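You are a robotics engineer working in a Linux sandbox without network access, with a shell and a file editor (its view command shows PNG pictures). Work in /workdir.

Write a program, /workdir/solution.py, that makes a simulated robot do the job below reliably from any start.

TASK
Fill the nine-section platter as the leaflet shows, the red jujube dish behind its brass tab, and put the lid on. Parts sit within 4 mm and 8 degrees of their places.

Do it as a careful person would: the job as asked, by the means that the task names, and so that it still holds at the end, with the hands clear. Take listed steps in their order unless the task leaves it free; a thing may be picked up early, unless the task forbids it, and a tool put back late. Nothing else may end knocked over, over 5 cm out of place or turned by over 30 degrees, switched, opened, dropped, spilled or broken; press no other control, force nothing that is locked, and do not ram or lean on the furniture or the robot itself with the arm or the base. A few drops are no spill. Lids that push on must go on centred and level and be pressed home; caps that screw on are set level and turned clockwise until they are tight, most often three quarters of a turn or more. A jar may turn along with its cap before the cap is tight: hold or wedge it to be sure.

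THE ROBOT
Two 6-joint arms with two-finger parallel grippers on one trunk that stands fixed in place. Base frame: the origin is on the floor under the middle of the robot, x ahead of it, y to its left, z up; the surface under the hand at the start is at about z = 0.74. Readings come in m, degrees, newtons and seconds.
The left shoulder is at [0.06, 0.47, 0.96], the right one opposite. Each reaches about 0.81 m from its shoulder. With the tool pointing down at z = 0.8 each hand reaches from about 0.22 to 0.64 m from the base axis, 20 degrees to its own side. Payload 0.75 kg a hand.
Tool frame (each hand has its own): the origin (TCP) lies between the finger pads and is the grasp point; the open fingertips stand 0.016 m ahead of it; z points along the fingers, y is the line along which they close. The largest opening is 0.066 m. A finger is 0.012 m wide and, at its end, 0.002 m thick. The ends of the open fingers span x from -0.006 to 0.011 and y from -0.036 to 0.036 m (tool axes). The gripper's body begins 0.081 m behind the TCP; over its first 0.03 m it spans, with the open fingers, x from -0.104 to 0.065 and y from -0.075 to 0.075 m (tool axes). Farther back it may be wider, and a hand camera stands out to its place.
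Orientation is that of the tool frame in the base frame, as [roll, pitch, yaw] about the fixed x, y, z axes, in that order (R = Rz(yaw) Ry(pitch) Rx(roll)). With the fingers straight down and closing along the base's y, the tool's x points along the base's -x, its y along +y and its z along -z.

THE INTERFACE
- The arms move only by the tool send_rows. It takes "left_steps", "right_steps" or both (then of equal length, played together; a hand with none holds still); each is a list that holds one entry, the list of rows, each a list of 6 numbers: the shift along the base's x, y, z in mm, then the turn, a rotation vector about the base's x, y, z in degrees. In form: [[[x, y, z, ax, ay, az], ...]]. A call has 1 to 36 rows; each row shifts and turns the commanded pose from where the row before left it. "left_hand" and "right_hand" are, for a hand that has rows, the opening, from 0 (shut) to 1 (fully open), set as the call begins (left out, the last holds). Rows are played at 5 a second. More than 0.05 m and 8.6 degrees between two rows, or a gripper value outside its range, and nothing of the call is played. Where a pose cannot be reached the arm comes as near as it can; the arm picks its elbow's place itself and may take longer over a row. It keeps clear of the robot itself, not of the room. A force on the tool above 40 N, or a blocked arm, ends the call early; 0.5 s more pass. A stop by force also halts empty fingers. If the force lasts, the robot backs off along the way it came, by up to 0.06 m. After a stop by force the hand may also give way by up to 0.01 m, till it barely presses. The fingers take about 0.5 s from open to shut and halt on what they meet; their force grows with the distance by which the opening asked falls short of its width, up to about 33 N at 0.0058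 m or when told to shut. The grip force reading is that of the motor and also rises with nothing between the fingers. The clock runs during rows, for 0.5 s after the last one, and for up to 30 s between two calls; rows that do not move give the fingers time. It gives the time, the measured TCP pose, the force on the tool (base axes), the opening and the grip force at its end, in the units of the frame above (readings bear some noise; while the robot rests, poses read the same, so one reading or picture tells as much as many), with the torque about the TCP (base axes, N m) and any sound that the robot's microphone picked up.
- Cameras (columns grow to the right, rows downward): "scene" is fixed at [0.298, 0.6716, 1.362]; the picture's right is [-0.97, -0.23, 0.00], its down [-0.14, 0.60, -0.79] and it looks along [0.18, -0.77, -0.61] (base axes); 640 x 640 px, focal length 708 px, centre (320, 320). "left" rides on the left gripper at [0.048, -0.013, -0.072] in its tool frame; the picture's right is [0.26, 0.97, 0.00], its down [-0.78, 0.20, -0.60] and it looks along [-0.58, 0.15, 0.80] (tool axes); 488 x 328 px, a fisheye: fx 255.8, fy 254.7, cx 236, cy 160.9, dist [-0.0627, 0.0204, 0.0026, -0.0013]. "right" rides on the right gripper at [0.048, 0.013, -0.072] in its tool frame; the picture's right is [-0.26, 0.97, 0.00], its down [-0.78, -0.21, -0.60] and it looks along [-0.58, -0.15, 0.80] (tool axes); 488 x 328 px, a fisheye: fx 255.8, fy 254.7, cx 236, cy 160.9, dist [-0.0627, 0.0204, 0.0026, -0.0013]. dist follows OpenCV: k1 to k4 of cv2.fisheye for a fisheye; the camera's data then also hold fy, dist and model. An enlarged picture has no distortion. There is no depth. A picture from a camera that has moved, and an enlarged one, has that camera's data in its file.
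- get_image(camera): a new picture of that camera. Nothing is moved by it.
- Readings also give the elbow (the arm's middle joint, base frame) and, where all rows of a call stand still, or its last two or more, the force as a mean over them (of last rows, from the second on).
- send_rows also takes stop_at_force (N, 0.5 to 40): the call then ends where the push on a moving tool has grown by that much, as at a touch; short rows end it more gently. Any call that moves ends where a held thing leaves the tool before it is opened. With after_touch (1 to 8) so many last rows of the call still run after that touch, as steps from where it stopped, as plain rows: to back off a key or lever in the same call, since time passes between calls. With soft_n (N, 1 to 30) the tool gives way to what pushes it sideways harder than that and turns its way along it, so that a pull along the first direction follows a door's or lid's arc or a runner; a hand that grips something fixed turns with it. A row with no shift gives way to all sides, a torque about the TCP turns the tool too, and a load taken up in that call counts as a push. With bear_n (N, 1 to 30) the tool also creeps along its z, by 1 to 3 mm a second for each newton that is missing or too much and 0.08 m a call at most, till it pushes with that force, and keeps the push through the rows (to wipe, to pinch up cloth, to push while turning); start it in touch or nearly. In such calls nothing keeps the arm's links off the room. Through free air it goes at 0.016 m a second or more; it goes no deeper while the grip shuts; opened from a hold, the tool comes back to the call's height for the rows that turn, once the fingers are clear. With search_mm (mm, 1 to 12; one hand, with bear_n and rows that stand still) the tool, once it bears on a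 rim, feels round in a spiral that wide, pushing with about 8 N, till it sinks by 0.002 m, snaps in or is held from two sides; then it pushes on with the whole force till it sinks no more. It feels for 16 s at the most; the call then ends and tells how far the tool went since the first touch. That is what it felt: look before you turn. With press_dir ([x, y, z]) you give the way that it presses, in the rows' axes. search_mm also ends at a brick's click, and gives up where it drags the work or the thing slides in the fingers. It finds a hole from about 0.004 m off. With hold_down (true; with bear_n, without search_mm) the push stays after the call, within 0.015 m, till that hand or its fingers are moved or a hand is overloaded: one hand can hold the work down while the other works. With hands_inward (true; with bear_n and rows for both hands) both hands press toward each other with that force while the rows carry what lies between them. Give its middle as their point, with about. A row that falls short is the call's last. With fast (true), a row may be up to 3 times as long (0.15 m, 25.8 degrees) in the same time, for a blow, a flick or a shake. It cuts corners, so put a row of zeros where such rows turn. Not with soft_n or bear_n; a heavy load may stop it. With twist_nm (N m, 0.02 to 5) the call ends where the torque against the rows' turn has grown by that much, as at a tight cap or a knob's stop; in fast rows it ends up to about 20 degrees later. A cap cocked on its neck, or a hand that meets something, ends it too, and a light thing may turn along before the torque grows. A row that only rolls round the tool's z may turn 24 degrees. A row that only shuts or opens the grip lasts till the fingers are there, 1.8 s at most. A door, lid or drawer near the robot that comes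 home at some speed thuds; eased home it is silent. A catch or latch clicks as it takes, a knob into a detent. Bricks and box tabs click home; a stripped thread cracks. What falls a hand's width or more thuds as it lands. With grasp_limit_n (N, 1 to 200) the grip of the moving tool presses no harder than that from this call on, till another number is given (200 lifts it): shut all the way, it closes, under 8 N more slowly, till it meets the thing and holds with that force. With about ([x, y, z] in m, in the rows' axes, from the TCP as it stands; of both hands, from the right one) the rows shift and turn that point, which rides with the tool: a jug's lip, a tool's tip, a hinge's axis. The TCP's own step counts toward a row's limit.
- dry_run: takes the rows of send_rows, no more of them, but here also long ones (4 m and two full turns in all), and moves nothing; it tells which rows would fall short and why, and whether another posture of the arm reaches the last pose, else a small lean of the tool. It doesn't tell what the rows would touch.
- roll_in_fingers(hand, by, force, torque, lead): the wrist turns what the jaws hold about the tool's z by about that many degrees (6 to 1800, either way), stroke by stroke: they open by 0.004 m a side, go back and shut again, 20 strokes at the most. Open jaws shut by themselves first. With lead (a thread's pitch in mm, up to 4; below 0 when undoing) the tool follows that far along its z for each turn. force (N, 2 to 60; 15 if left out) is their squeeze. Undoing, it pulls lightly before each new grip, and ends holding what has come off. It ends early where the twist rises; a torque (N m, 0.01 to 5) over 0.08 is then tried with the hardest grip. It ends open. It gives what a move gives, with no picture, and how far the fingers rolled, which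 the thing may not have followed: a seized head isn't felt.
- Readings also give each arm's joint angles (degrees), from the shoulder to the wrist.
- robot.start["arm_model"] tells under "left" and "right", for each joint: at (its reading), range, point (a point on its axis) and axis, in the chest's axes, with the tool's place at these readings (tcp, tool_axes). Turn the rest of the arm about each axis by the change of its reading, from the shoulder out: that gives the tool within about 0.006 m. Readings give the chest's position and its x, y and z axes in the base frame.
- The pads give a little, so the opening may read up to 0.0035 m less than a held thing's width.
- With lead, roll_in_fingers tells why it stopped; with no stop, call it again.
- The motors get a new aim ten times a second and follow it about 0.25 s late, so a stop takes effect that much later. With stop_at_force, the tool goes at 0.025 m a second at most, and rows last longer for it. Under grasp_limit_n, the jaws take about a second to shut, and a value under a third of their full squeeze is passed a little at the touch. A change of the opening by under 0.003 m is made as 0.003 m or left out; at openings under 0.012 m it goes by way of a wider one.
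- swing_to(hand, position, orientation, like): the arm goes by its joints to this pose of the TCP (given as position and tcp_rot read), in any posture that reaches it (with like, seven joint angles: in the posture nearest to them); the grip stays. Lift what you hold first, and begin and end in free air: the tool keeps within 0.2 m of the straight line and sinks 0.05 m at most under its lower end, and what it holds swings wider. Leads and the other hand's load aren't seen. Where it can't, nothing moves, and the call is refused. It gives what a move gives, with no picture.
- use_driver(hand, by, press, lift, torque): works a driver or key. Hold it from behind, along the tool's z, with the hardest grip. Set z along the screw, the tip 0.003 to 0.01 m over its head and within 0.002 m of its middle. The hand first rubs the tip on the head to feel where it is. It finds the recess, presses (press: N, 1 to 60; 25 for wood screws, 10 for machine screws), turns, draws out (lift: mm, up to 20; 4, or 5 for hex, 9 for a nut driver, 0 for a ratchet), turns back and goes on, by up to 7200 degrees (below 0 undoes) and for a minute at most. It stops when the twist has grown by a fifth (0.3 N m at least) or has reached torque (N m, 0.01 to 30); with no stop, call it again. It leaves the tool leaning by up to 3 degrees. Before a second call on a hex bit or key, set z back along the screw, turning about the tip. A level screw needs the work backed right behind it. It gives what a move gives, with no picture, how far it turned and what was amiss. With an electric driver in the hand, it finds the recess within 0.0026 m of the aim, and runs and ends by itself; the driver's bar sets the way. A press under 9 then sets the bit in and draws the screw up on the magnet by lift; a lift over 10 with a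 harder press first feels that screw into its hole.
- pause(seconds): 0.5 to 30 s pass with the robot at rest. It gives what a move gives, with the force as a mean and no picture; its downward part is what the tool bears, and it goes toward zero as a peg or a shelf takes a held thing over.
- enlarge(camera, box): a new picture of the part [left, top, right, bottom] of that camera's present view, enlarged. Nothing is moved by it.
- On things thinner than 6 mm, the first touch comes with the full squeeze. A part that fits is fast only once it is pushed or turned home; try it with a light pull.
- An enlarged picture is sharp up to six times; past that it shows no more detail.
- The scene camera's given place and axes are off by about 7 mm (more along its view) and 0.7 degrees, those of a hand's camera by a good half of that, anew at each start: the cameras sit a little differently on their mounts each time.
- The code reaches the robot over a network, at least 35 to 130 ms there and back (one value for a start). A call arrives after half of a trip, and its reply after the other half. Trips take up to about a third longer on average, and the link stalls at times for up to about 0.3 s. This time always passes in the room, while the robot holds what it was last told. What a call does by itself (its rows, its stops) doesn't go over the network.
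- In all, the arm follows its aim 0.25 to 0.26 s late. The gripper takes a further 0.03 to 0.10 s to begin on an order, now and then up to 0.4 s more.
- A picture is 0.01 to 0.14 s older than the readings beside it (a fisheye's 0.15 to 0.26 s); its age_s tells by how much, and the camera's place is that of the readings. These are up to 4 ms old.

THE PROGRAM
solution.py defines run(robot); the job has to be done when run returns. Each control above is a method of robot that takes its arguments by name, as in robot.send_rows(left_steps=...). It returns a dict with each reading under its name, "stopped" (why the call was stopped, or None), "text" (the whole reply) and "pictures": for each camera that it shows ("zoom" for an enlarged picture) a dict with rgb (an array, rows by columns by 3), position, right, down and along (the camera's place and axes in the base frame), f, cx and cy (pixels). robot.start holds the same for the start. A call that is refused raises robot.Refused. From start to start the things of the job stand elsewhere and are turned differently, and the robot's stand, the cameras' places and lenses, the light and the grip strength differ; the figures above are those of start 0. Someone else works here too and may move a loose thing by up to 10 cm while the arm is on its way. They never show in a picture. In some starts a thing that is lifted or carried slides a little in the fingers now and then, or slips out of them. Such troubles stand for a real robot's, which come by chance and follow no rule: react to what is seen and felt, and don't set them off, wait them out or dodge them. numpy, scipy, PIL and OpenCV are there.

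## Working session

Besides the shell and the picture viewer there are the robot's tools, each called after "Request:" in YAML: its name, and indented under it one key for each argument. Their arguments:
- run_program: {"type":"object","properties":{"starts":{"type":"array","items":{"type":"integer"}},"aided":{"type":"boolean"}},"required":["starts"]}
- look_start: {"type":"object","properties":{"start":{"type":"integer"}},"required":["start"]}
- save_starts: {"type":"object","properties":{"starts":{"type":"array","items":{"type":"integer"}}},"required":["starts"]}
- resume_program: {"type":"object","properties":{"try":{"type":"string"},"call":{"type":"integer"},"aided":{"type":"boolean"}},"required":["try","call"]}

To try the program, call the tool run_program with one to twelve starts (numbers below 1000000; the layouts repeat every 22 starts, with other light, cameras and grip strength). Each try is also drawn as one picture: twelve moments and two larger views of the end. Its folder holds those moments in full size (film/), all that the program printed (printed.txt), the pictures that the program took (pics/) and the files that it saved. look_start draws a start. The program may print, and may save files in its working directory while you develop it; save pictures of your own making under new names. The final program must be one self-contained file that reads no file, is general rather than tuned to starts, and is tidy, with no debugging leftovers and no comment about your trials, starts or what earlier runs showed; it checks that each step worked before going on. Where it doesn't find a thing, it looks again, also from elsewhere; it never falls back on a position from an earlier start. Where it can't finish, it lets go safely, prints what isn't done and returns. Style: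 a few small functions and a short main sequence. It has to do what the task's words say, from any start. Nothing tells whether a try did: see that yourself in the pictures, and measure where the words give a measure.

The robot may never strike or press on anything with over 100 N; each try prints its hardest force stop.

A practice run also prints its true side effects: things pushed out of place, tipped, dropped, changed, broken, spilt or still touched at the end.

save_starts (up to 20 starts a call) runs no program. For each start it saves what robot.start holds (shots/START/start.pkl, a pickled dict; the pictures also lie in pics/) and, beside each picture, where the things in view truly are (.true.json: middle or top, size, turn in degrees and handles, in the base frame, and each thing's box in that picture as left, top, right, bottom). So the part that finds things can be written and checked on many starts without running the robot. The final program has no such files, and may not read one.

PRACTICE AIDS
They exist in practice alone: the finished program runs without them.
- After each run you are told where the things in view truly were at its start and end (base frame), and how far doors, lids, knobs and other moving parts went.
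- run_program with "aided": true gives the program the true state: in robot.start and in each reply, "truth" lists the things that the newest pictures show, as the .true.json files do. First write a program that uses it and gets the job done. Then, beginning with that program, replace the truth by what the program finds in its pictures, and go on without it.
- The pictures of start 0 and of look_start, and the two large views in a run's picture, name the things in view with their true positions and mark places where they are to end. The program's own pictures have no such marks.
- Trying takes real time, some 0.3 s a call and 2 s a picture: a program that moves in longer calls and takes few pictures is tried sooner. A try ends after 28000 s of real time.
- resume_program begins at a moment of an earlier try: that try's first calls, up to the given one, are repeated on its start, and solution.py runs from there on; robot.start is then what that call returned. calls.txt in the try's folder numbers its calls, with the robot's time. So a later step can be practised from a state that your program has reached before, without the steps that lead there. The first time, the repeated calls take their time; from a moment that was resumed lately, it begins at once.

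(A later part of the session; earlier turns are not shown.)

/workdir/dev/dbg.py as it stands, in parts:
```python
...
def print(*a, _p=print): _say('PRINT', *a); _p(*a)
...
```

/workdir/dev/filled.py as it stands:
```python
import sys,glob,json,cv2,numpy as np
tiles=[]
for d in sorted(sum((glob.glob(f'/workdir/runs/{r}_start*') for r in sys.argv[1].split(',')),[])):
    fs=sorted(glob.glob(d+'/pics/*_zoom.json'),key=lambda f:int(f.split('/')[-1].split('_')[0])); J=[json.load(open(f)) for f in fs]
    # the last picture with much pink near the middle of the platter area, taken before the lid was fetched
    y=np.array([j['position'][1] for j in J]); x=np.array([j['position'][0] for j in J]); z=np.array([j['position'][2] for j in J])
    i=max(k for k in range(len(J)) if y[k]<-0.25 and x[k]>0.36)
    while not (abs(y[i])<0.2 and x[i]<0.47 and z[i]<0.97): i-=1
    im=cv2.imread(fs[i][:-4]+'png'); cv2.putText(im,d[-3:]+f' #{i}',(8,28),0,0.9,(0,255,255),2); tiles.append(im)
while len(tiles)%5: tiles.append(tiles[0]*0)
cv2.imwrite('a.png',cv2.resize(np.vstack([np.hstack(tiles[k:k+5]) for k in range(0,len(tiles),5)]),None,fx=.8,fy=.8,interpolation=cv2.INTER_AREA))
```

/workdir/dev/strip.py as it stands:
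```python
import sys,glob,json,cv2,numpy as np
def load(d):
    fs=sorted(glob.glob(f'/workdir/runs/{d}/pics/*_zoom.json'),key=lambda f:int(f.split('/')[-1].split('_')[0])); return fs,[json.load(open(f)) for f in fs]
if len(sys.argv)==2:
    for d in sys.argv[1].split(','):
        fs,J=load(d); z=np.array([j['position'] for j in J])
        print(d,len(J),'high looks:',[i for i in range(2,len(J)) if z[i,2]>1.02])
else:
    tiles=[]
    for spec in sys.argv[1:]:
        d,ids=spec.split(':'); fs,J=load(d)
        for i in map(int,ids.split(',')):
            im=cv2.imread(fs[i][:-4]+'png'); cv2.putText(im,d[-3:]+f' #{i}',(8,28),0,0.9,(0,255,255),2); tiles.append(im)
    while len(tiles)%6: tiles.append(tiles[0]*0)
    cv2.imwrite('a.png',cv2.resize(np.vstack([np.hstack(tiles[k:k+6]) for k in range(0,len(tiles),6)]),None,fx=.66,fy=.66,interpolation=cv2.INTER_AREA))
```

View /workdir/dev/a.png

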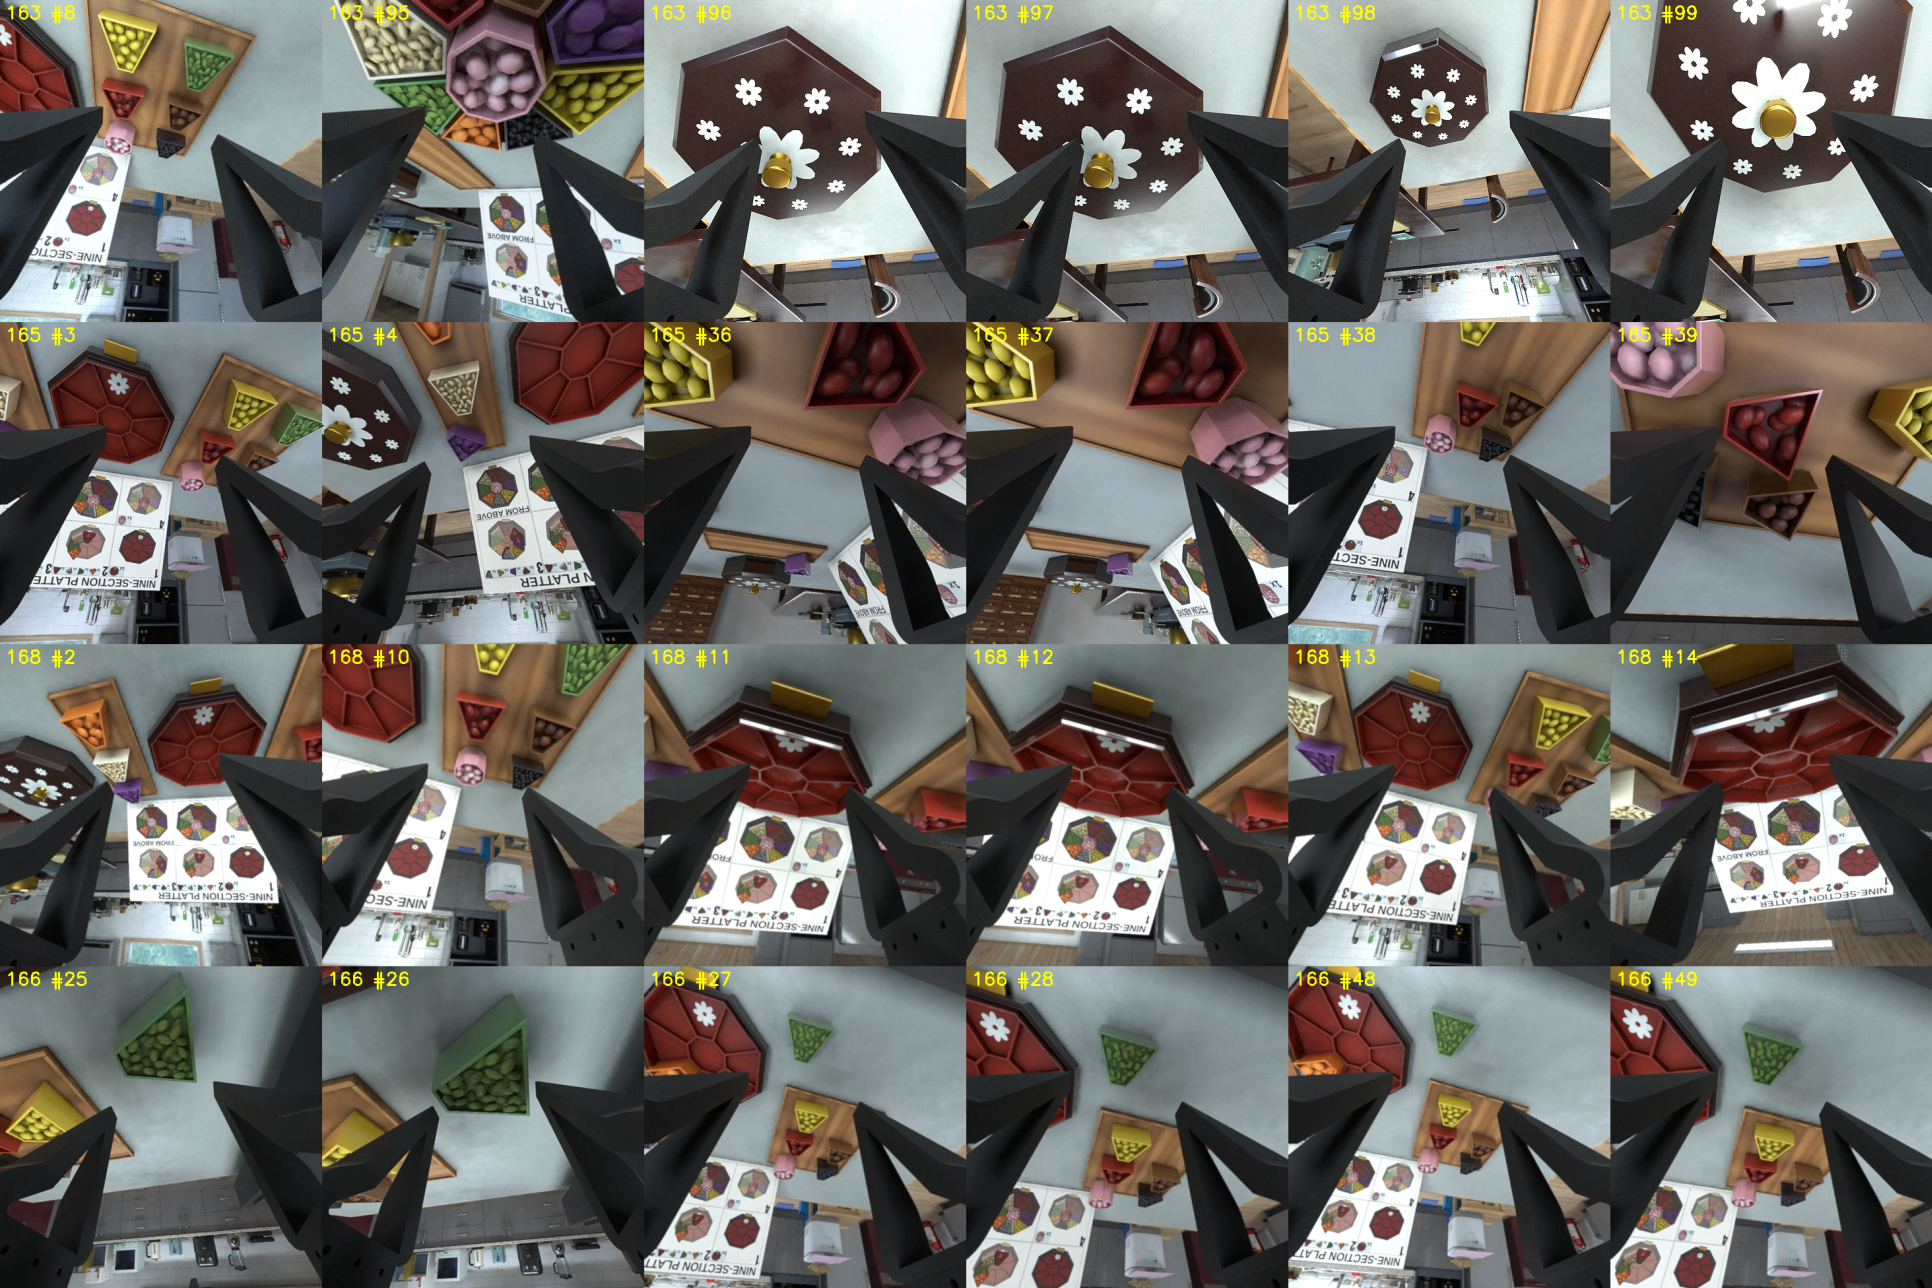

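Request:
run_program:
  starts: [175,176,177,178,179,180,181,182,183,184,185,186]

```text
start 175: the program ran to its end; ended at 786 s after 331 calls; force stops 0; side effects: none; picture: runs/031_start175/film.png
truly, at the start (base frame, m): eight-sided platter middle [0.522, -0.084, 0.757], turned -89.0 degrees; jujube dish middle [0.525, 0.11, 0.767], turned -87.0 degrees; pine nut dish middle [0.525, -0.269, 0.767], turned -93.0 degrees; pumpkin seed dish middle [0.431, 0.22, 0.767], turned -88.0 degrees; persimmon dish middle [0.431, -0.271, 0.767], turned -86.0 degrees; black bean dish middle [0.619, 0.22, 0.767], turned -94.0 degrees; ginkgo dish middle [0.431, 0.11, 0.767], turned -88.0 degrees; sweet potato dish middle [0.619, -0.267, 0.767], turned -86.0 degrees; chestnut dish middle [0.525, 0.22, 0.767], turned -94.0 degrees; rice sweet dish middle [0.619, 0.11, 0.775], turned -88.0 degrees; platter lid middle [0.524, -0.465, 0.779], turned -94.0 degrees; slim dish tray middle [0.525, -0.269, 0.745], turned -89.0 degrees; wide dish tray middle [0.525, 0.165, 0.745], turned -90.0 degrees
truly, at the end (base frame, m): eight-sided platter middle [0.527, -0.086, 0.757], turned -89.0 degrees; jujube dish middle [0.472, -0.087, 0.769], turned -89.0 degrees; pumpkin seed dish middle [0.535, -0.148, 0.769], turned 1.0 degrees; persimmon dish middle [0.579, -0.129, 0.769], turned 46.0 degrees; black bean dish middle [0.597, -0.084, 0.769], turned 91.0 degrees; ginkgo dish middle [0.578, -0.039, 0.769], turned 136.0 degrees; sweet potato dish middle [0.534, -0.022, 0.769], turned -179.0 degrees; chestnut dish middle [0.489, -0.041, 0.769], turned -134.0 degrees; rice sweet dish middle [0.534, -0.085, 0.777], turned -89.0 degrees; platter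 lid middle [0.536, -0.086, 0.801], turned 91.0 degrees; slim dish tray middle [0.526, -0.269, 0.745], turned -89.0 degrees; wide dish tray middle [0.525, 0.165, 0.745], turned -90.0 degrees

start 176: the program ran to its end; ended at 952 s after 380 calls; force stops 0; side effects: none; picture: runs/031_start176/film.png
truly, at the start (base frame, m): eight-sided platter middle [0.534, -0.045, 0.757], turned -87.0 degrees; jujube dish middle [0.525, 0.16, 0.767], turned -87.0 degrees; pine nut dish middle [0.539, -0.239, 0.767], turned -96.0 degrees; pumpkin seed dish middle [0.431, 0.27, 0.767], turned -88.0 degrees; persimmon dish middle [0.445, -0.235, 0.767], turned -89.0 degrees; black bean dish middle [0.619, 0.27, 0.767], turned -94.0 degrees; ginkgo dish middle [0.437, 0.14, 0.767], turned 100.0 degrees; sweet potato dish middle [0.633, -0.243, 0.767], turned -89.0 degrees; chestnut dish middle [0.525, 0.27, 0.767], turned -94.0 degrees; rice sweet dish middle [0.608, 0.149, 0.775], turned 152.0 degrees; platter lid middle [0.52, -0.425, 0.779], turned -90.0 degrees; slim dish tray middle [0.539, -0.239, 0.745], turned -92.0 degrees; wide dish tray middle [0.525, 0.215, 0.745], turned -90.0 degrees
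truly, at the end (base frame, m): eight-sided platter middle [0.543, -0.046, 0.757], turned -86.0 degrees; jujube dish middle [0.487, -0.049, 0.769], turned -87.0 degrees; pine nut dish middle [0.508, -0.093, 0.769], turned -42.0 degrees; pumpkin seed dish middle [0.554, -0.108, 0.769], turned 3.0 degrees; persimmon dish middle [0.598, -0.088, 0.769], turned 49.0 degrees; black bean dish middle [0.613, -0.042, 0.769], turned 94.0 degrees; ginkgo dish middle [0.593, 0.002, 0.769], turned 139.0 degrees; sweet potato dish middle [0.546, 0.017, 0.769], turned -176.0 degrees; chestnut dish middle [0.503, -0.004, 0.769], turned -131.0 degrees; rice sweet dish middle [0.55, -0.046, 0.777], turned 94.0 degrees; platter lid middle [0.552, -0.046, 0.801], turned 94.0 degrees; wide dish tray middle [0.525, 0.215, 0.745], turned -90.0 degrees; slim dish tray middle [0.539, -0.239, 0.745], turned -92.0 degrees
Trying again: the left arm stopped: stopped in row 5 (left hand): the held thing left the tool; the commanded pose is now the measured one.
Trying again: the lid is not where it should be.

start 177: the program ran to its end; ended at 753 s after 337 calls; force stops 0; side effects: none; picture: runs/031_start177/film.png
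truly, at the start (base frame, m): eight-sided platter middle [0.533, -0.035, 0.757], turned -95.0 degrees; jujube dish middle [0.525, 0.16, 0.767], turned -87.0 degrees; pine nut dish middle [0.525, -0.23, 0.767], turned -94.0 degrees; pumpkin seed dish middle [0.431, 0.27, 0.767], turned -88.0 degrees; persimmon dish middle [0.431, -0.23, 0.767], turned -87.0 degrees; black bean dish middle [0.619, 0.27, 0.767], turned -94.0 degrees; ginkgo dish middle [0.431, 0.16, 0.767], turned -88.0 degrees; sweet potato dish middle [0.619, -0.23, 0.767], turned -87.0 degrees; chestnut dish middle [0.525, 0.27, 0.767], turned -94.0 degrees; rice sweet dish middle [0.619, 0.16, 0.775], turned -88.0 degrees; platter lid middle [0.528, -0.412, 0.779], turned -87.0 degrees; slim dish tray middle [0.525, -0.23, 0.745], turned -90.0 degrees; wide dish tray middle [0.525, 0.215, 0.745], turned -90.0 degrees
truly, at the end (base frame, m): eight-sided platter middle [0.536, -0.035, 0.757], turned -93.0 degrees; jujube dish middle [0.481, -0.033, 0.769], turned -93.0 degrees; pine nut dish middle [0.497, -0.079, 0.769], turned -48.0 degrees; pumpkin seed dish middle [0.54, -0.099, 0.769], turned -3.0 degrees; persimmon dish middle [0.586, -0.084, 0.769], turned 42.0 degrees; black bean dish middle [0.607, -0.04, 0.769], turned 87.0 degrees; ginkgo dish middle [0.59, 0.007, 0.769], turned 132.0 degrees; chestnut dish middle [0.501, 0.011, 0.769], turned -138.0 degrees; rice sweet dish middle [0.544, -0.036, 0.777], turned -138.0 degrees; platter lid middle [0.546, -0.036, 0.801], turned 87.0 degrees; wide dish tray middle [0.525, 0.215, 0.745], turned -90.0 degrees; slim dish tray middle [0.525, -0.23, 0.745], turned -90.0 degrees
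Trying again: the left arm stopped: stopped in row 7 (left hand): the held thing left the tool; the commanded pose is now the measured one.
Trying again: the lid is not where it should be.

start 178: the program ran to its end; ended at 943 s after 417 calls; force stops 0; side effects: none; picture: runs/031_start178/film.png
truly, at the start (base frame, m): eight-sided platter middle [0.523, -0.089, 0.757], turned -90.0 degrees; jujube dish middle [0.516, 0.105, 0.767], turned -89.0 degrees; pine nut dish middle [0.51, -0.273, 0.767], turned -93.0 degrees; pumpkin seed dish middle [0.426, 0.219, 0.767], turned -90.0 degrees; persimmon dish middle [0.416, -0.274, 0.767], turned -86.0 degrees; black bean dish middle [0.614, 0.212, 0.767], turned -96.0 degrees; ginkgo dish middle [0.422, 0.109, 0.767], turned -90.0 degrees; sweet potato dish middle [0.604, -0.271, 0.767], turned -86.0 degrees; chestnut dish middle [0.52, 0.215, 0.767], turned -96.0 degrees; rice sweet dish middle [0.61, 0.102, 0.775], turned -90.0 degrees; platter lid middle [0.516, -0.467, 0.779], turned -92.0 degrees; wide dish tray middle [0.518, 0.16, 0.745], turned -92.0 degrees; slim dish tray middle [0.51, -0.273, 0.745], turned -89.0 degrees
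truly, at the end (base frame, m): eight-sided platter middle [0.532, -0.09, 0.757], turned -89.0 degrees; jujube dish middle [0.476, -0.092, 0.769], turned -89.0 degrees; pine nut dish middle [0.494, -0.136, 0.769], turned -44.0 degrees; pumpkin seed dish middle [0.539, -0.154, 0.769], turned 1.0 degrees; persimmon dish middle [0.584, -0.134, 0.769], turned 46.0 degrees; black bean dish middle [0.603, -0.088, 0.769], turned 91.0 degrees; ginkgo dish middle [0.582, -0.045, 0.769], turned 136.0 degrees; chestnut dish middle [0.493, -0.046, 0.769], turned -134.0 degrees; rice sweet dish middle [0.539, -0.09, 0.777], turned -134.0 degrees; platter lid middle [0.541, -0.091, 0.801], turned 91.0 degrees; slim dish tray middle [0.51, -0.273, 0.745], turned -89.0 degrees; wide dish tray middle [0.518, 0.16, 0.745], turned -92.0 degrees
Trying again: the right arm stopped: stopped in row 6 (right hand): the held thing left the tool; the commanded pose is now the measured one.
Trying again: the right hand does not get there.
Trying again: the right hand does not get there.
Trying again: the black bean is not where it should be.

start 179: the program ran to its end; ended at 754 s after 348 calls; force stops 0; side effects: none; picture: runs/031_start179/film.png
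truly, at the start (base frame, m): eight-sided platter middle [0.531, -0.037, 0.757], turned -86.0 degrees; jujube dish middle [0.525, 0.16, 0.767], turned -87.0 degrees; pine nut dish middle [0.535, -0.242, 0.767], turned -92.0 degrees; pumpkin seed dish middle [0.431, 0.27, 0.767], turned -88.0 degrees; persimmon dish middle [0.441, -0.246, 0.767], turned -85.0 degrees; black bean dish middle [0.636, 0.278, 0.767], turned -50.0 degrees; ginkgo dish middle [0.431, 0.16, 0.767], turned -88.0 degrees; sweet potato dish middle [0.613, -0.222, 0.767], turned 82.0 degrees; chestnut dish middle [0.525, 0.27, 0.767], turned -94.0 degrees; rice sweet dish middle [0.619, 0.16, 0.775], turned -88.0 degrees; platter lid middle [0.52, -0.425, 0.779], turned -90.0 degrees; wide dish tray middle [0.525, 0.215, 0.745], turned -90.0 degrees; slim dish tray middle [0.535, -0.242, 0.745], turned -88.0 degrees
truly, at the end (base frame, m): eight-sided platter middle [0.461, -0.029, 0.757], turned -96.0 degrees; jujube dish middle [0.405, -0.024, 0.769], turned -96.0 degrees; pine nut dish middle [0.419, -0.07, 0.769], turned -51.0 degrees; pumpkin seed dish middle [0.462, -0.093, 0.769], turned -7.0 degrees; persimmon dish middle [0.508, -0.079, 0.769], turned 39.0 degrees; black bean dish middle [0.531, -0.037, 0.769], turned 84.0 degrees; ginkgo dish middle [0.517, 0.01, 0.769], turned 129.0 degrees; sweet potato dish middle [0.475, 0.032, 0.769], turned 174.0 degrees; chestnut dish middle [0.428, 0.02, 0.769], turned -141.0 degrees; rice sweet dish middle [0.468, -0.03, 0.777], turned -141.0 degrees; platter lid middle [0.47, -0.03, 0.801], turned 84.0 degrees; slim dish tray middle [0.535, -0.242, 0.745], turned -88.0 degrees; wide dish tray middle [0.525, 0.215, 0.745], turned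 -90.0 degrees
Trying again: the platter is not where it should be.

start 180: the program ran to its end; ended at 773 s after 336 calls; force stops 0; side effects: none; picture: runs/031_start180/film.png
truly, at the start (base frame, m): eight-sided platter middle [0.533, -0.051, 0.757], turned -90.0 degrees; jujube dish middle [0.529, 0.161, 0.767], turned -82.0 degrees; pine nut dish middle [0.525, -0.23, 0.767], turned -94.0 degrees; pumpkin seed dish middle [0.426, 0.263, 0.767], turned -83.0 degrees; persimmon dish middle [0.431, -0.23, 0.767], turned -87.0 degrees; black bean dish middle [0.613, 0.279, 0.767], turned -89.0 degrees; ginkgo dish middle [0.435, 0.153, 0.767], turned -83.0 degrees; sweet potato dish middle [0.628, -0.256, 0.767], turned -116.0 degrees; chestnut dish middle [0.52, 0.271, 0.767], turned -89.0 degrees; rice sweet dish middle [0.623, 0.169, 0.775], turned -83.0 degrees; platter lid middle [0.52, -0.425, 0.779], turned -90.0 degrees; slim dish tray middle [0.525, -0.23, 0.745], turned -90.0 degrees
truly, at the end (base frame, m): eight-sided platter middle [0.54, -0.052, 0.757], turned -89.0 degrees; jujube dish middle [0.485, -0.053, 0.769], turned -88.0 degrees; pumpkin seed dish middle [0.549, -0.114, 0.769], turned 1.0 degrees; ginkgo dish middle [0.591, -0.006, 0.769], turned 136.0 degrees; chestnut dish middle [0.502, -0.009, 0.769], turned -134.0 degrees; platter lid middle [0.549, -0.052, 0.801], turned 91.0 degrees; wide dish tray middle [0.524, 0.216, 0.745], turned -85.0 degrees; slim dish tray middle [0.525, -0.23, 0.745], turned -90.0 degrees

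start 181: the program ran to its end; ended at 814 s after 371 calls; force stops 0; side effects: none; picture: runs/031_start181/film.png
truly, at the start (base frame, m): eight-sided platter middle [0.526, -0.036, 0.757], turned -89.0 degrees; jujube dish middle [0.527, 0.164, 0.767], turned -83.0 degrees; pine nut dish middle [0.528, -0.226, 0.767], turned -97.0 degrees; pumpkin seed dish middle [0.426, 0.268, 0.767], turned -84.0 degrees; persimmon dish middle [0.434, -0.221, 0.767], turned -90.0 degrees; black bean dish middle [0.614, 0.28, 0.767], turned -90.0 degrees; ginkgo dish middle [0.434, 0.158, 0.767], turned -84.0 degrees; sweet potato dish middle [0.637, -0.249, 0.767], turned -94.0 degrees; chestnut dish middle [0.52, 0.274, 0.767], turned -90.0 degrees; rice sweet dish middle [0.621, 0.171, 0.775], turned -84.0 degrees; platter lid middle [0.537, -0.42, 0.779], turned -85.0 degrees; wide dish tray middle [0.524, 0.219, 0.745], turned -86.0 degrees; slim dish tray middle [0.528, -0.226, 0.745], turned -93.0 degrees
truly, at the end (base frame, m): eight-sided platter middle [0.537, -0.04, 0.757], turned -88.0 degrees; jujube dish middle [0.481, -0.042, 0.769], turned -88.0 degrees; pumpkin seed dish middle [0.546, -0.103, 0.769], turned 2.0 degrees; persimmon dish middle [0.59, -0.082, 0.769], turned 47.0 degrees; black bean dish middle [0.607, -0.038, 0.769], turned 92.0 degrees; ginkgo dish middle [0.587, 0.006, 0.769], turned 137.0 degrees; sweet potato dish middle [0.542, 0.023, 0.769], turned -178.0 degrees; rice sweet dish middle [0.544, -0.04, 0.777], turned -43.0 degrees; platter lid middle [0.546, -0.04, 0.801], turned 137.0 degrees; wide dish tray middle [0.524, 0.219, 0.745], turned -86.0 degrees; slim dish tray middle [0.531, -0.226,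 0.745], turned -93.0 degrees
Trying again: the right hand does not get there.

start 182: the program ran to its end; ended at 804 s after 363 calls; force stops 0; side effects: none; picture: runs/031_start182/film.png
truly, at the start (base frame, m): eight-sided platter middle [0.563, -0.099, 0.757], turned -89.0 degrees; jujube dish middle [0.565, 0.107, 0.767], turned -91.0 degrees; pine nut dish middle [0.575, -0.28, 0.767], turned -94.0 degrees; pumpkin seed dish middle [0.481, 0.22, 0.767], turned -88.0 degrees; persimmon dish middle [0.481, -0.28, 0.767], turned -87.0 degrees; black bean dish middle [0.669, 0.22, 0.767], turned -94.0 degrees; ginkgo dish middle [0.479, 0.097, 0.767], turned 79.0 degrees; sweet potato dish middle [0.669, -0.28, 0.767], turned -87.0 degrees; chestnut dish middle [0.575, 0.22, 0.767], turned -94.0 degrees; rice sweet dish middle [0.669, 0.11, 0.775], turned -88.0 degrees; platter lid middle [0.567, -0.476, 0.779], turned -84.0 degrees; slim dish tray middle [0.575, -0.28, 0.745], turned -90.0 degrees
truly, at the end (base frame, m): eight-sided platter middle [0.569, -0.099, 0.757], turned -88.0 degrees; jujube dish middle [0.515, -0.101, 0.769], turned -88.0 degrees; pumpkin seed dish middle [0.579, -0.161, 0.769], turned 2.0 degrees; persimmon dish middle [0.622, -0.141, 0.769], turned 47.0 degrees; black bean dish middle [0.64, -0.096, 0.769], turned 92.0 degrees; ginkgo dish middle [0.62, -0.053, 0.769], turned 137.0 degrees; sweet potato dish middle [0.575, -0.035, 0.769], turned -178.0 degrees; chestnut dish middle [0.531, -0.055, 0.769], turned -133.0 degrees; rice sweet dish middle [0.577, -0.099, 0.777], turned -133.0 degrees; platter lid middle [0.578, -0.099, 0.801], turned 92.0 degrees; slim dish tray middle [0.575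, -0.28, 0.745], turned -90.0 degrees; wide dish tray middle [0.575, 0.165, 0.745], turned -90.0 degrees

start 183: the program ran to its end; ended at 736 s after 323 calls; force stops 0; side effects: none; picture: runs/031_start183/film.png
truly, at the start (base frame, m): eight-sided platter middle [0.532, -0.046, 0.757], turned -92.0 degrees; jujube dish middle [0.525, 0.16, 0.767], turned -87.0 degrees; pine nut dish middle [0.508, -0.234, 0.767], turned -92.0 degrees; pumpkin seed dish middle [0.431, 0.27, 0.767], turned -88.0 degrees; persimmon dish middle [0.414, -0.236, 0.767], turned -85.0 degrees; black bean dish middle [0.619, 0.27, 0.767], turned -94.0 degrees; ginkgo dish middle [0.431, 0.16, 0.767], turned -88.0 degrees; sweet potato dish middle [0.602, -0.231, 0.767], turned -85.0 degrees; chestnut dish middle [0.525, 0.27, 0.767], turned -94.0 degrees; rice sweet dish middle [0.619, 0.16, 0.775], turned -88.0 degrees; platter lid middle [0.552, -0.425, 0.779], turned -89.0 degrees; slim dish tray middle [0.508, -0.234, 0.745], turned -88.0 degrees; wide dish tray middle [0.525, 0.215, 0.745], turned -90.0 degrees
truly, at the end (base frame, m): eight-sided platter middle [0.542, -0.05, 0.757], turned -91.0 degrees; jujube dish middle [0.486, -0.048, 0.769], turned -91.0 degrees; pine nut dish middle [0.504, -0.094, 0.769], turned -46.0 degrees; pumpkin seed dish middle [0.548, -0.113, 0.769], turned -1.0 degrees; persimmon dish middle [0.593, -0.096, 0.769], turned 44.0 degrees; black bean dish middle [0.612, -0.052, 0.769], turned 89.0 degrees; ginkgo dish middle [0.595, -0.006, 0.769], turned 134.0 degrees; chestnut dish middle [0.506, -0.004, 0.769], turned -136.0 degrees; rice sweet dish middle [0.549, -0.05, 0.777], turned -91.0 degrees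; platter lid middle [0.551, -0.05, 0.801], turned 89.0 degrees; slim dish tray middle [0.508, -0.234, 0.745], turned -88.0 degrees; wide dish tray middle [0.525, 0.215, 0.745], turned -90.0 degrees

start 184: the program ran to its end; ended at 781 s after 350 calls; force stops 0; side effects: none; picture: runs/031_start184/film.png
truly, at the start (base frame, m): eight-sided platter middle [0.56, 0.01, 0.757], turned -90.0 degrees; jujube dish middle [0.572, 0.207, 0.767], turned -91.0 degrees; pine nut dish middle [0.558, -0.181, 0.767], turned -89.0 degrees; pumpkin seed dish middle [0.485, 0.322, 0.767], turned -92.0 degrees; persimmon dish middle [0.465, -0.189, 0.767], turned -82.0 degrees; black bean dish middle [0.673, 0.311, 0.767], turned -98.0 degrees; ginkgo dish middle [0.478, 0.213, 0.767], turned -92.0 degrees; sweet potato dish middle [0.652, -0.173, 0.767], turned -82.0 degrees; chestnut dish middle [0.579, 0.317, 0.767], turned -98.0 degrees; rice sweet dish middle [0.666, 0.201, 0.775], turned -92.0 degrees; platter lid middle [0.607, -0.375, 0.779], turned -91.0 degrees; slim dish tray middle [0.558, -0.181, 0.745], turned -85.0 degrees
truly, at the end (base frame, m): eight-sided platter middle [0.567, 0.005, 0.757], turned -88.0 degrees; jujube dish middle [0.511, 0.003, 0.769], turned -88.0 degrees; pumpkin seed dish middle [0.577, -0.058, 0.769], turned 2.0 degrees; ginkgo dish middle [0.617, 0.052, 0.769], turned 137.0 degrees; platter lid middle [0.576, 0.005, 0.801], turned -43.0 degrees; wide dish tray middle [0.575, 0.262, 0.745], turned -94.0 degrees; slim dish tray middle [0.558, -0.181, 0.745], turned -85.0 degrees
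Trying again: the right arm stopped: stopped in row 9 (right hand): the held thing left the tool; the commanded pose is now the measured one.
Trying again: the rice sweet is not where it should be.

start 185: the program ran to its end; ended at 696 s after 318 calls; force stops 0; side effects: none; picture: runs/031_start185/film.png
truly, at the start (base frame, m): eight-sided platter middle [0.533, -0.035, 0.757], turned -86.0 degrees; jujube dish middle [0.525, 0.16, 0.767], turned -87.0 degrees; pine nut dish middle [0.537, -0.23, 0.767], turned -93.0 degrees; pumpkin seed dish middle [0.431, 0.27, 0.767], turned -88.0 degrees; persimmon dish middle [0.437, -0.244, 0.767], turned -178.0 degrees; black bean dish middle [0.619, 0.27, 0.767], turned -94.0 degrees; ginkgo dish middle [0.431, 0.16, 0.767], turned -88.0 degrees; sweet potato dish middle [0.631, -0.229, 0.767], turned -86.0 degrees; chestnut dish middle [0.525, 0.27, 0.767], turned -94.0 degrees; rice sweet dish middle [0.619, 0.16, 0.775], turned -88.0 degrees; platter lid middle [0.52, -0.425, 0.779], turned -90.0 degrees; slim dish tray middle [0.537, -0.23, 0.745], turned -89.0 degrees; wide dish tray middle [0.525, 0.215, 0.745], turned -90.0 degrees
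truly, at the end (base frame, m): eight-sided platter middle [0.541, -0.033, 0.757], turned -85.0 degrees; jujube dish middle [0.485, -0.038, 0.769], turned -85.0 degrees; pine nut dish middle [0.508, -0.081, 0.769], turned -40.0 degrees; pumpkin seed dish middle [0.554, -0.096, 0.769], turned 5.0 degrees; persimmon dish middle [0.597, -0.073, 0.769], turned 50.0 degrees; black bean dish middle [0.611, -0.027, 0.769], turned 95.0 degrees; ginkgo dish middle [0.588, 0.016, 0.769], turned 140.0 degrees; chestnut dish middle [0.5, 0.009, 0.769], turned -130.0 degrees; rice sweet dish middle [0.548, -0.033, 0.777], turned -85.0 degrees; platter lid middle [0.55, -0.033, 0.801], turned 95.0 degrees; slim dish tray middle [0.537, -0.23, 0.745], turned -89.0 degrees; wide dish tray middle [0.525, 0.215, 0.745], turned -90.0 degrees
Trying again: the black bean is not where it should be.

start 186: the program ran to its end; ended at 804 s after 374 calls; force stops 0; side effects: none; picture: runs/031_start186/film.png
truly, at the start (base frame, m): eight-sided platter middle [0.51, -0.04, 0.757], turned -90.0 degrees; jujube dish middle [0.523, 0.155, 0.767], turned -88.0 degrees; pine nut dish middle [0.496, -0.222, 0.767], turned -95.0 degrees; pumpkin seed dish middle [0.431, 0.267, 0.767], turned -89.0 degrees; persimmon dish middle [0.402, -0.22, 0.767], turned -88.0 degrees; black bean dish middle [0.619, 0.264, 0.767], turned -95.0 degrees; ginkgo dish middle [0.429, 0.157, 0.767], turned -89.0 degrees; sweet potato dish middle [0.606, -0.214, 0.767], turned -144.0 degrees; chestnut dish middle [0.525, 0.265, 0.767], turned -95.0 degrees; rice sweet dish middle [0.617, 0.154, 0.775], turned -89.0 degrees; platter lid middle [0.506, -0.42, 0.779], turned -80.0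 degrees; slim dish tray middle [0.497, -0.222, 0.745], turned -91.0 degrees; wide dish tray middle [0.524, 0.21, 0.745], turned -91.0 degrees
truly, at the end (base frame, m): eight-sided platter middle [0.512, -0.037, 0.757], turned -88.0 degrees; jujube dish middle [0.456, -0.039, 0.769], turned -88.0 degrees; pine nut dish middle [0.476, -0.083, 0.769], turned -43.0 degrees; pumpkin seed dish middle [0.52, -0.101, 0.769], turned 2.0 degrees; persimmon dish middle [0.566, -0.081, 0.769], turned 46.0 degrees; black bean dish middle [0.582, -0.035, 0.769], turned 92.0 degrees; ginkgo dish middle [0.562, 0.009, 0.769], turned 137.0 degrees; chestnut dish middle [0.473, 0.006, 0.769], turned -133.0 degrees; rice sweet dish middle [0.519, -0.037, 0.777], turned -88.0 degrees; platter lid middle [0.521, -0.038, 0.801], turned 92.0 degrees; slim dish tray middle [0.496, -0.221, 0.745], turned -91.0 degrees; wide dish tray middle [0.524, 0.21, 0.745], turned -91.0 degrees
Trying again: the rice sweet is not where it should be.
```

```bash
cd /workdir/dev; python filled.py 031; cp a.png b.png; python strip.py 031_start179,031_start178,031_start181,031_start176,031_start177,031_start184; python - <<'E'
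import glob,json
fs=sorted(glob.glob('/workdir/runs/031_start179/pics/*_zoom.json'),key=lambda f:int(f.split('/')[-1].split('_')[0]))
print([(i,[round(v,2) for v in json.load(open(f))['position']]) for i,f in enumerate(fs[:16])])
E
```

```text
031_start179 113 high looks: [2, 3, 4, 5, 7, 8, 9, 12, 13, 14, 15, 16]
031_start178 120 high looks: [2, 3, 4, 5, 6, 7, 8, 26, 87]
031_start181 114 high looks: [2, 3, 5, 6, 7, 8, 9]
031_start176 127 high looks: [2, 3, 5, 6, 7, 8, 9, 86, 88, 90, 111, 112, 113]
031_start177 106 high looks: [2, 3, 4, 5, 6, 7, 8, 38, 96]
031_start184 108 high looks: [2, 3, 4, 6, 7, 8, 9, 56, 88]
[(0, [0.25, -0.33, 0.94]), (1, [0.25, 0.33, 0.95]), (2, [0.35, -0.03, 1.03]), (3, [0.37, 0.04, 1.03]), (4, [0.47, -0.13, 1.03]), (5, [0.2, -0.08, 1.06]), (6, [0.29, -0.02, 0.96]), (7, [0.33, 0.2, 1.04]), (8, [0.22, -0.11, 1.05]), (9, [0.33, -0.31, 1.05]), (10, [0.4, -0.03, 0.88]), (11, [0.4, -0.03, 0.88]), (12, [0.41, -0.02, 1.04]), (13, [0.35, -0.03, 1.05]), (14, [0.37, 0.05, 1.03]), (15, [0.47, -0.13, 1.03])]
```

View /workdir/dev/b.png

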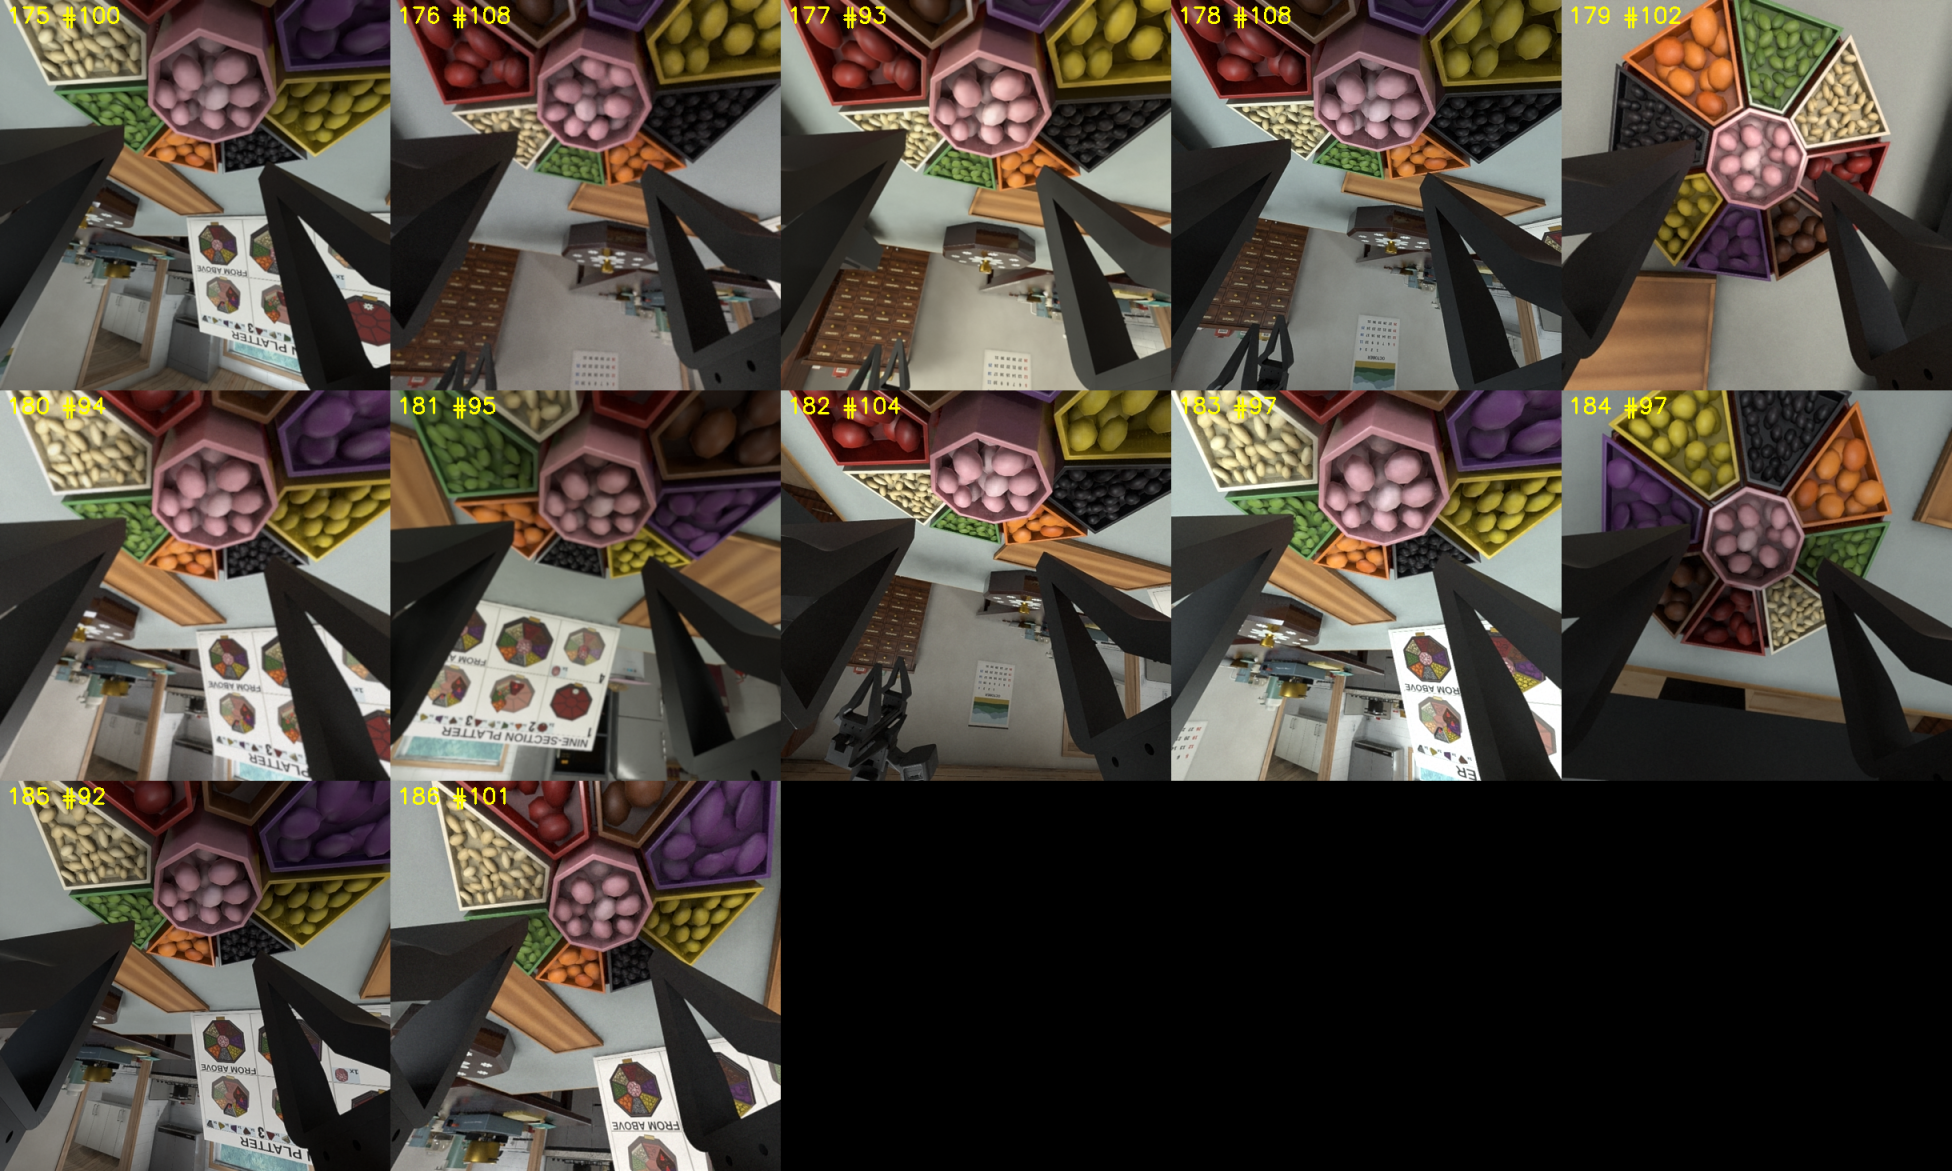

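```bash
cd /workdir/dev; python strip.py 031_start179:2,10,12,13,16,17 031_start178:24,25,26,27,28,29
```

```text
(no output)
```

View /workdir/dev/a.png

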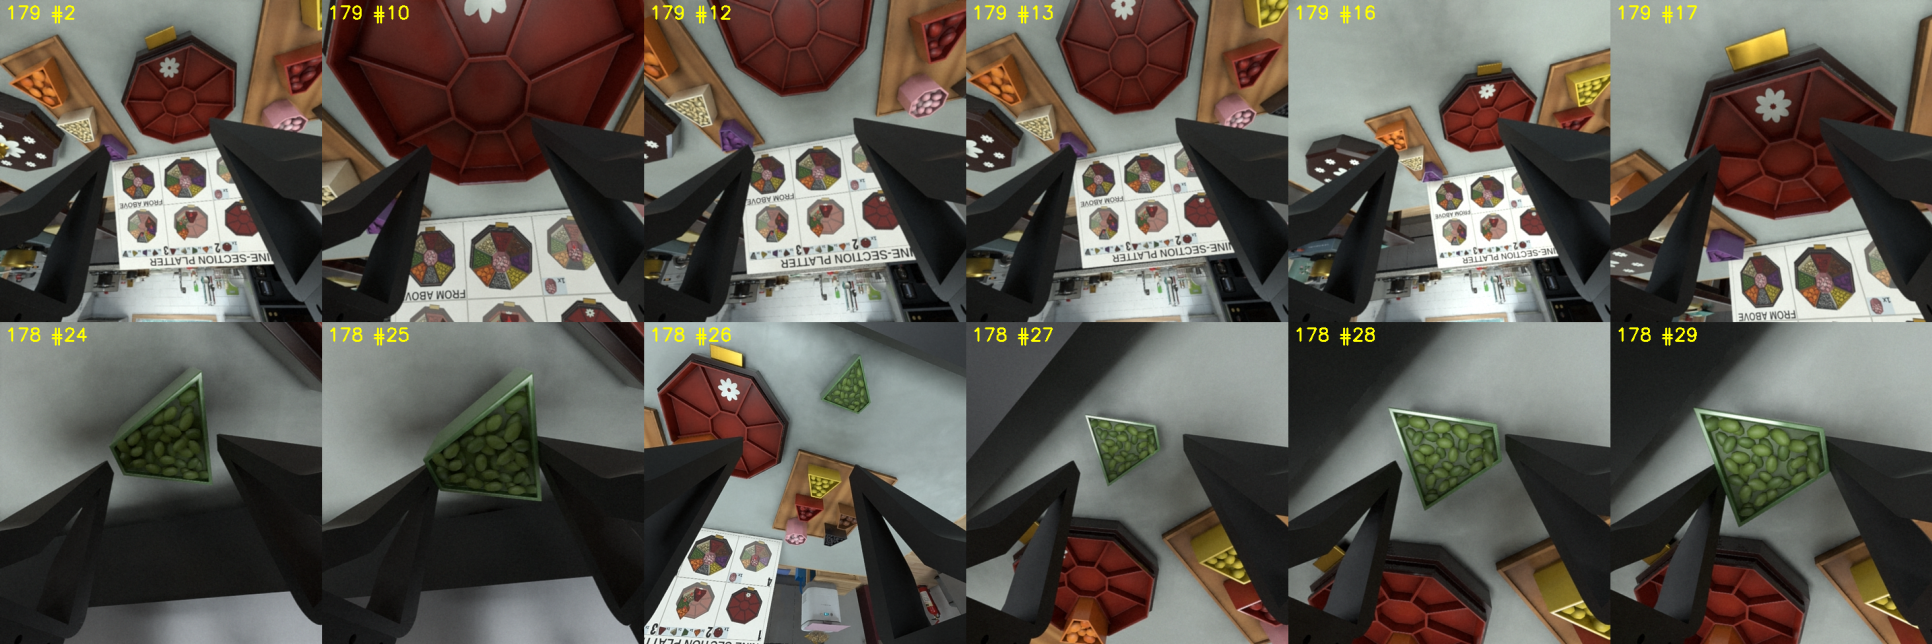

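```bash
cd /workdir; md5sum solution.py runs/029_start162/solution.py runs/030_start174/solution.py runs/031_start186/solution.py; for k in "left the tool" "not where it should be" "does not get there" "nowhere" "Given up"; do echo "$k: $(grep -l "$k" runs/029_*/printed.txt runs/03[01]_*/printed.txt | wc -l)"; done
```

```text
69bb534e5604b56e9211164fdd015ce4  solution.py
69bb534e5604b56e9211164fdd015ce4  runs/029_start162/solution.py
69bb534e5604b56e9211164fdd015ce4  runs/030_start174/solution.py
69bb534e5604b56e9211164fdd015ce4  runs/031_start186/solution.py
left the tool: 7
not where it should be: 10
does not get there: 2
nowhere: 1
Given up: 0
```

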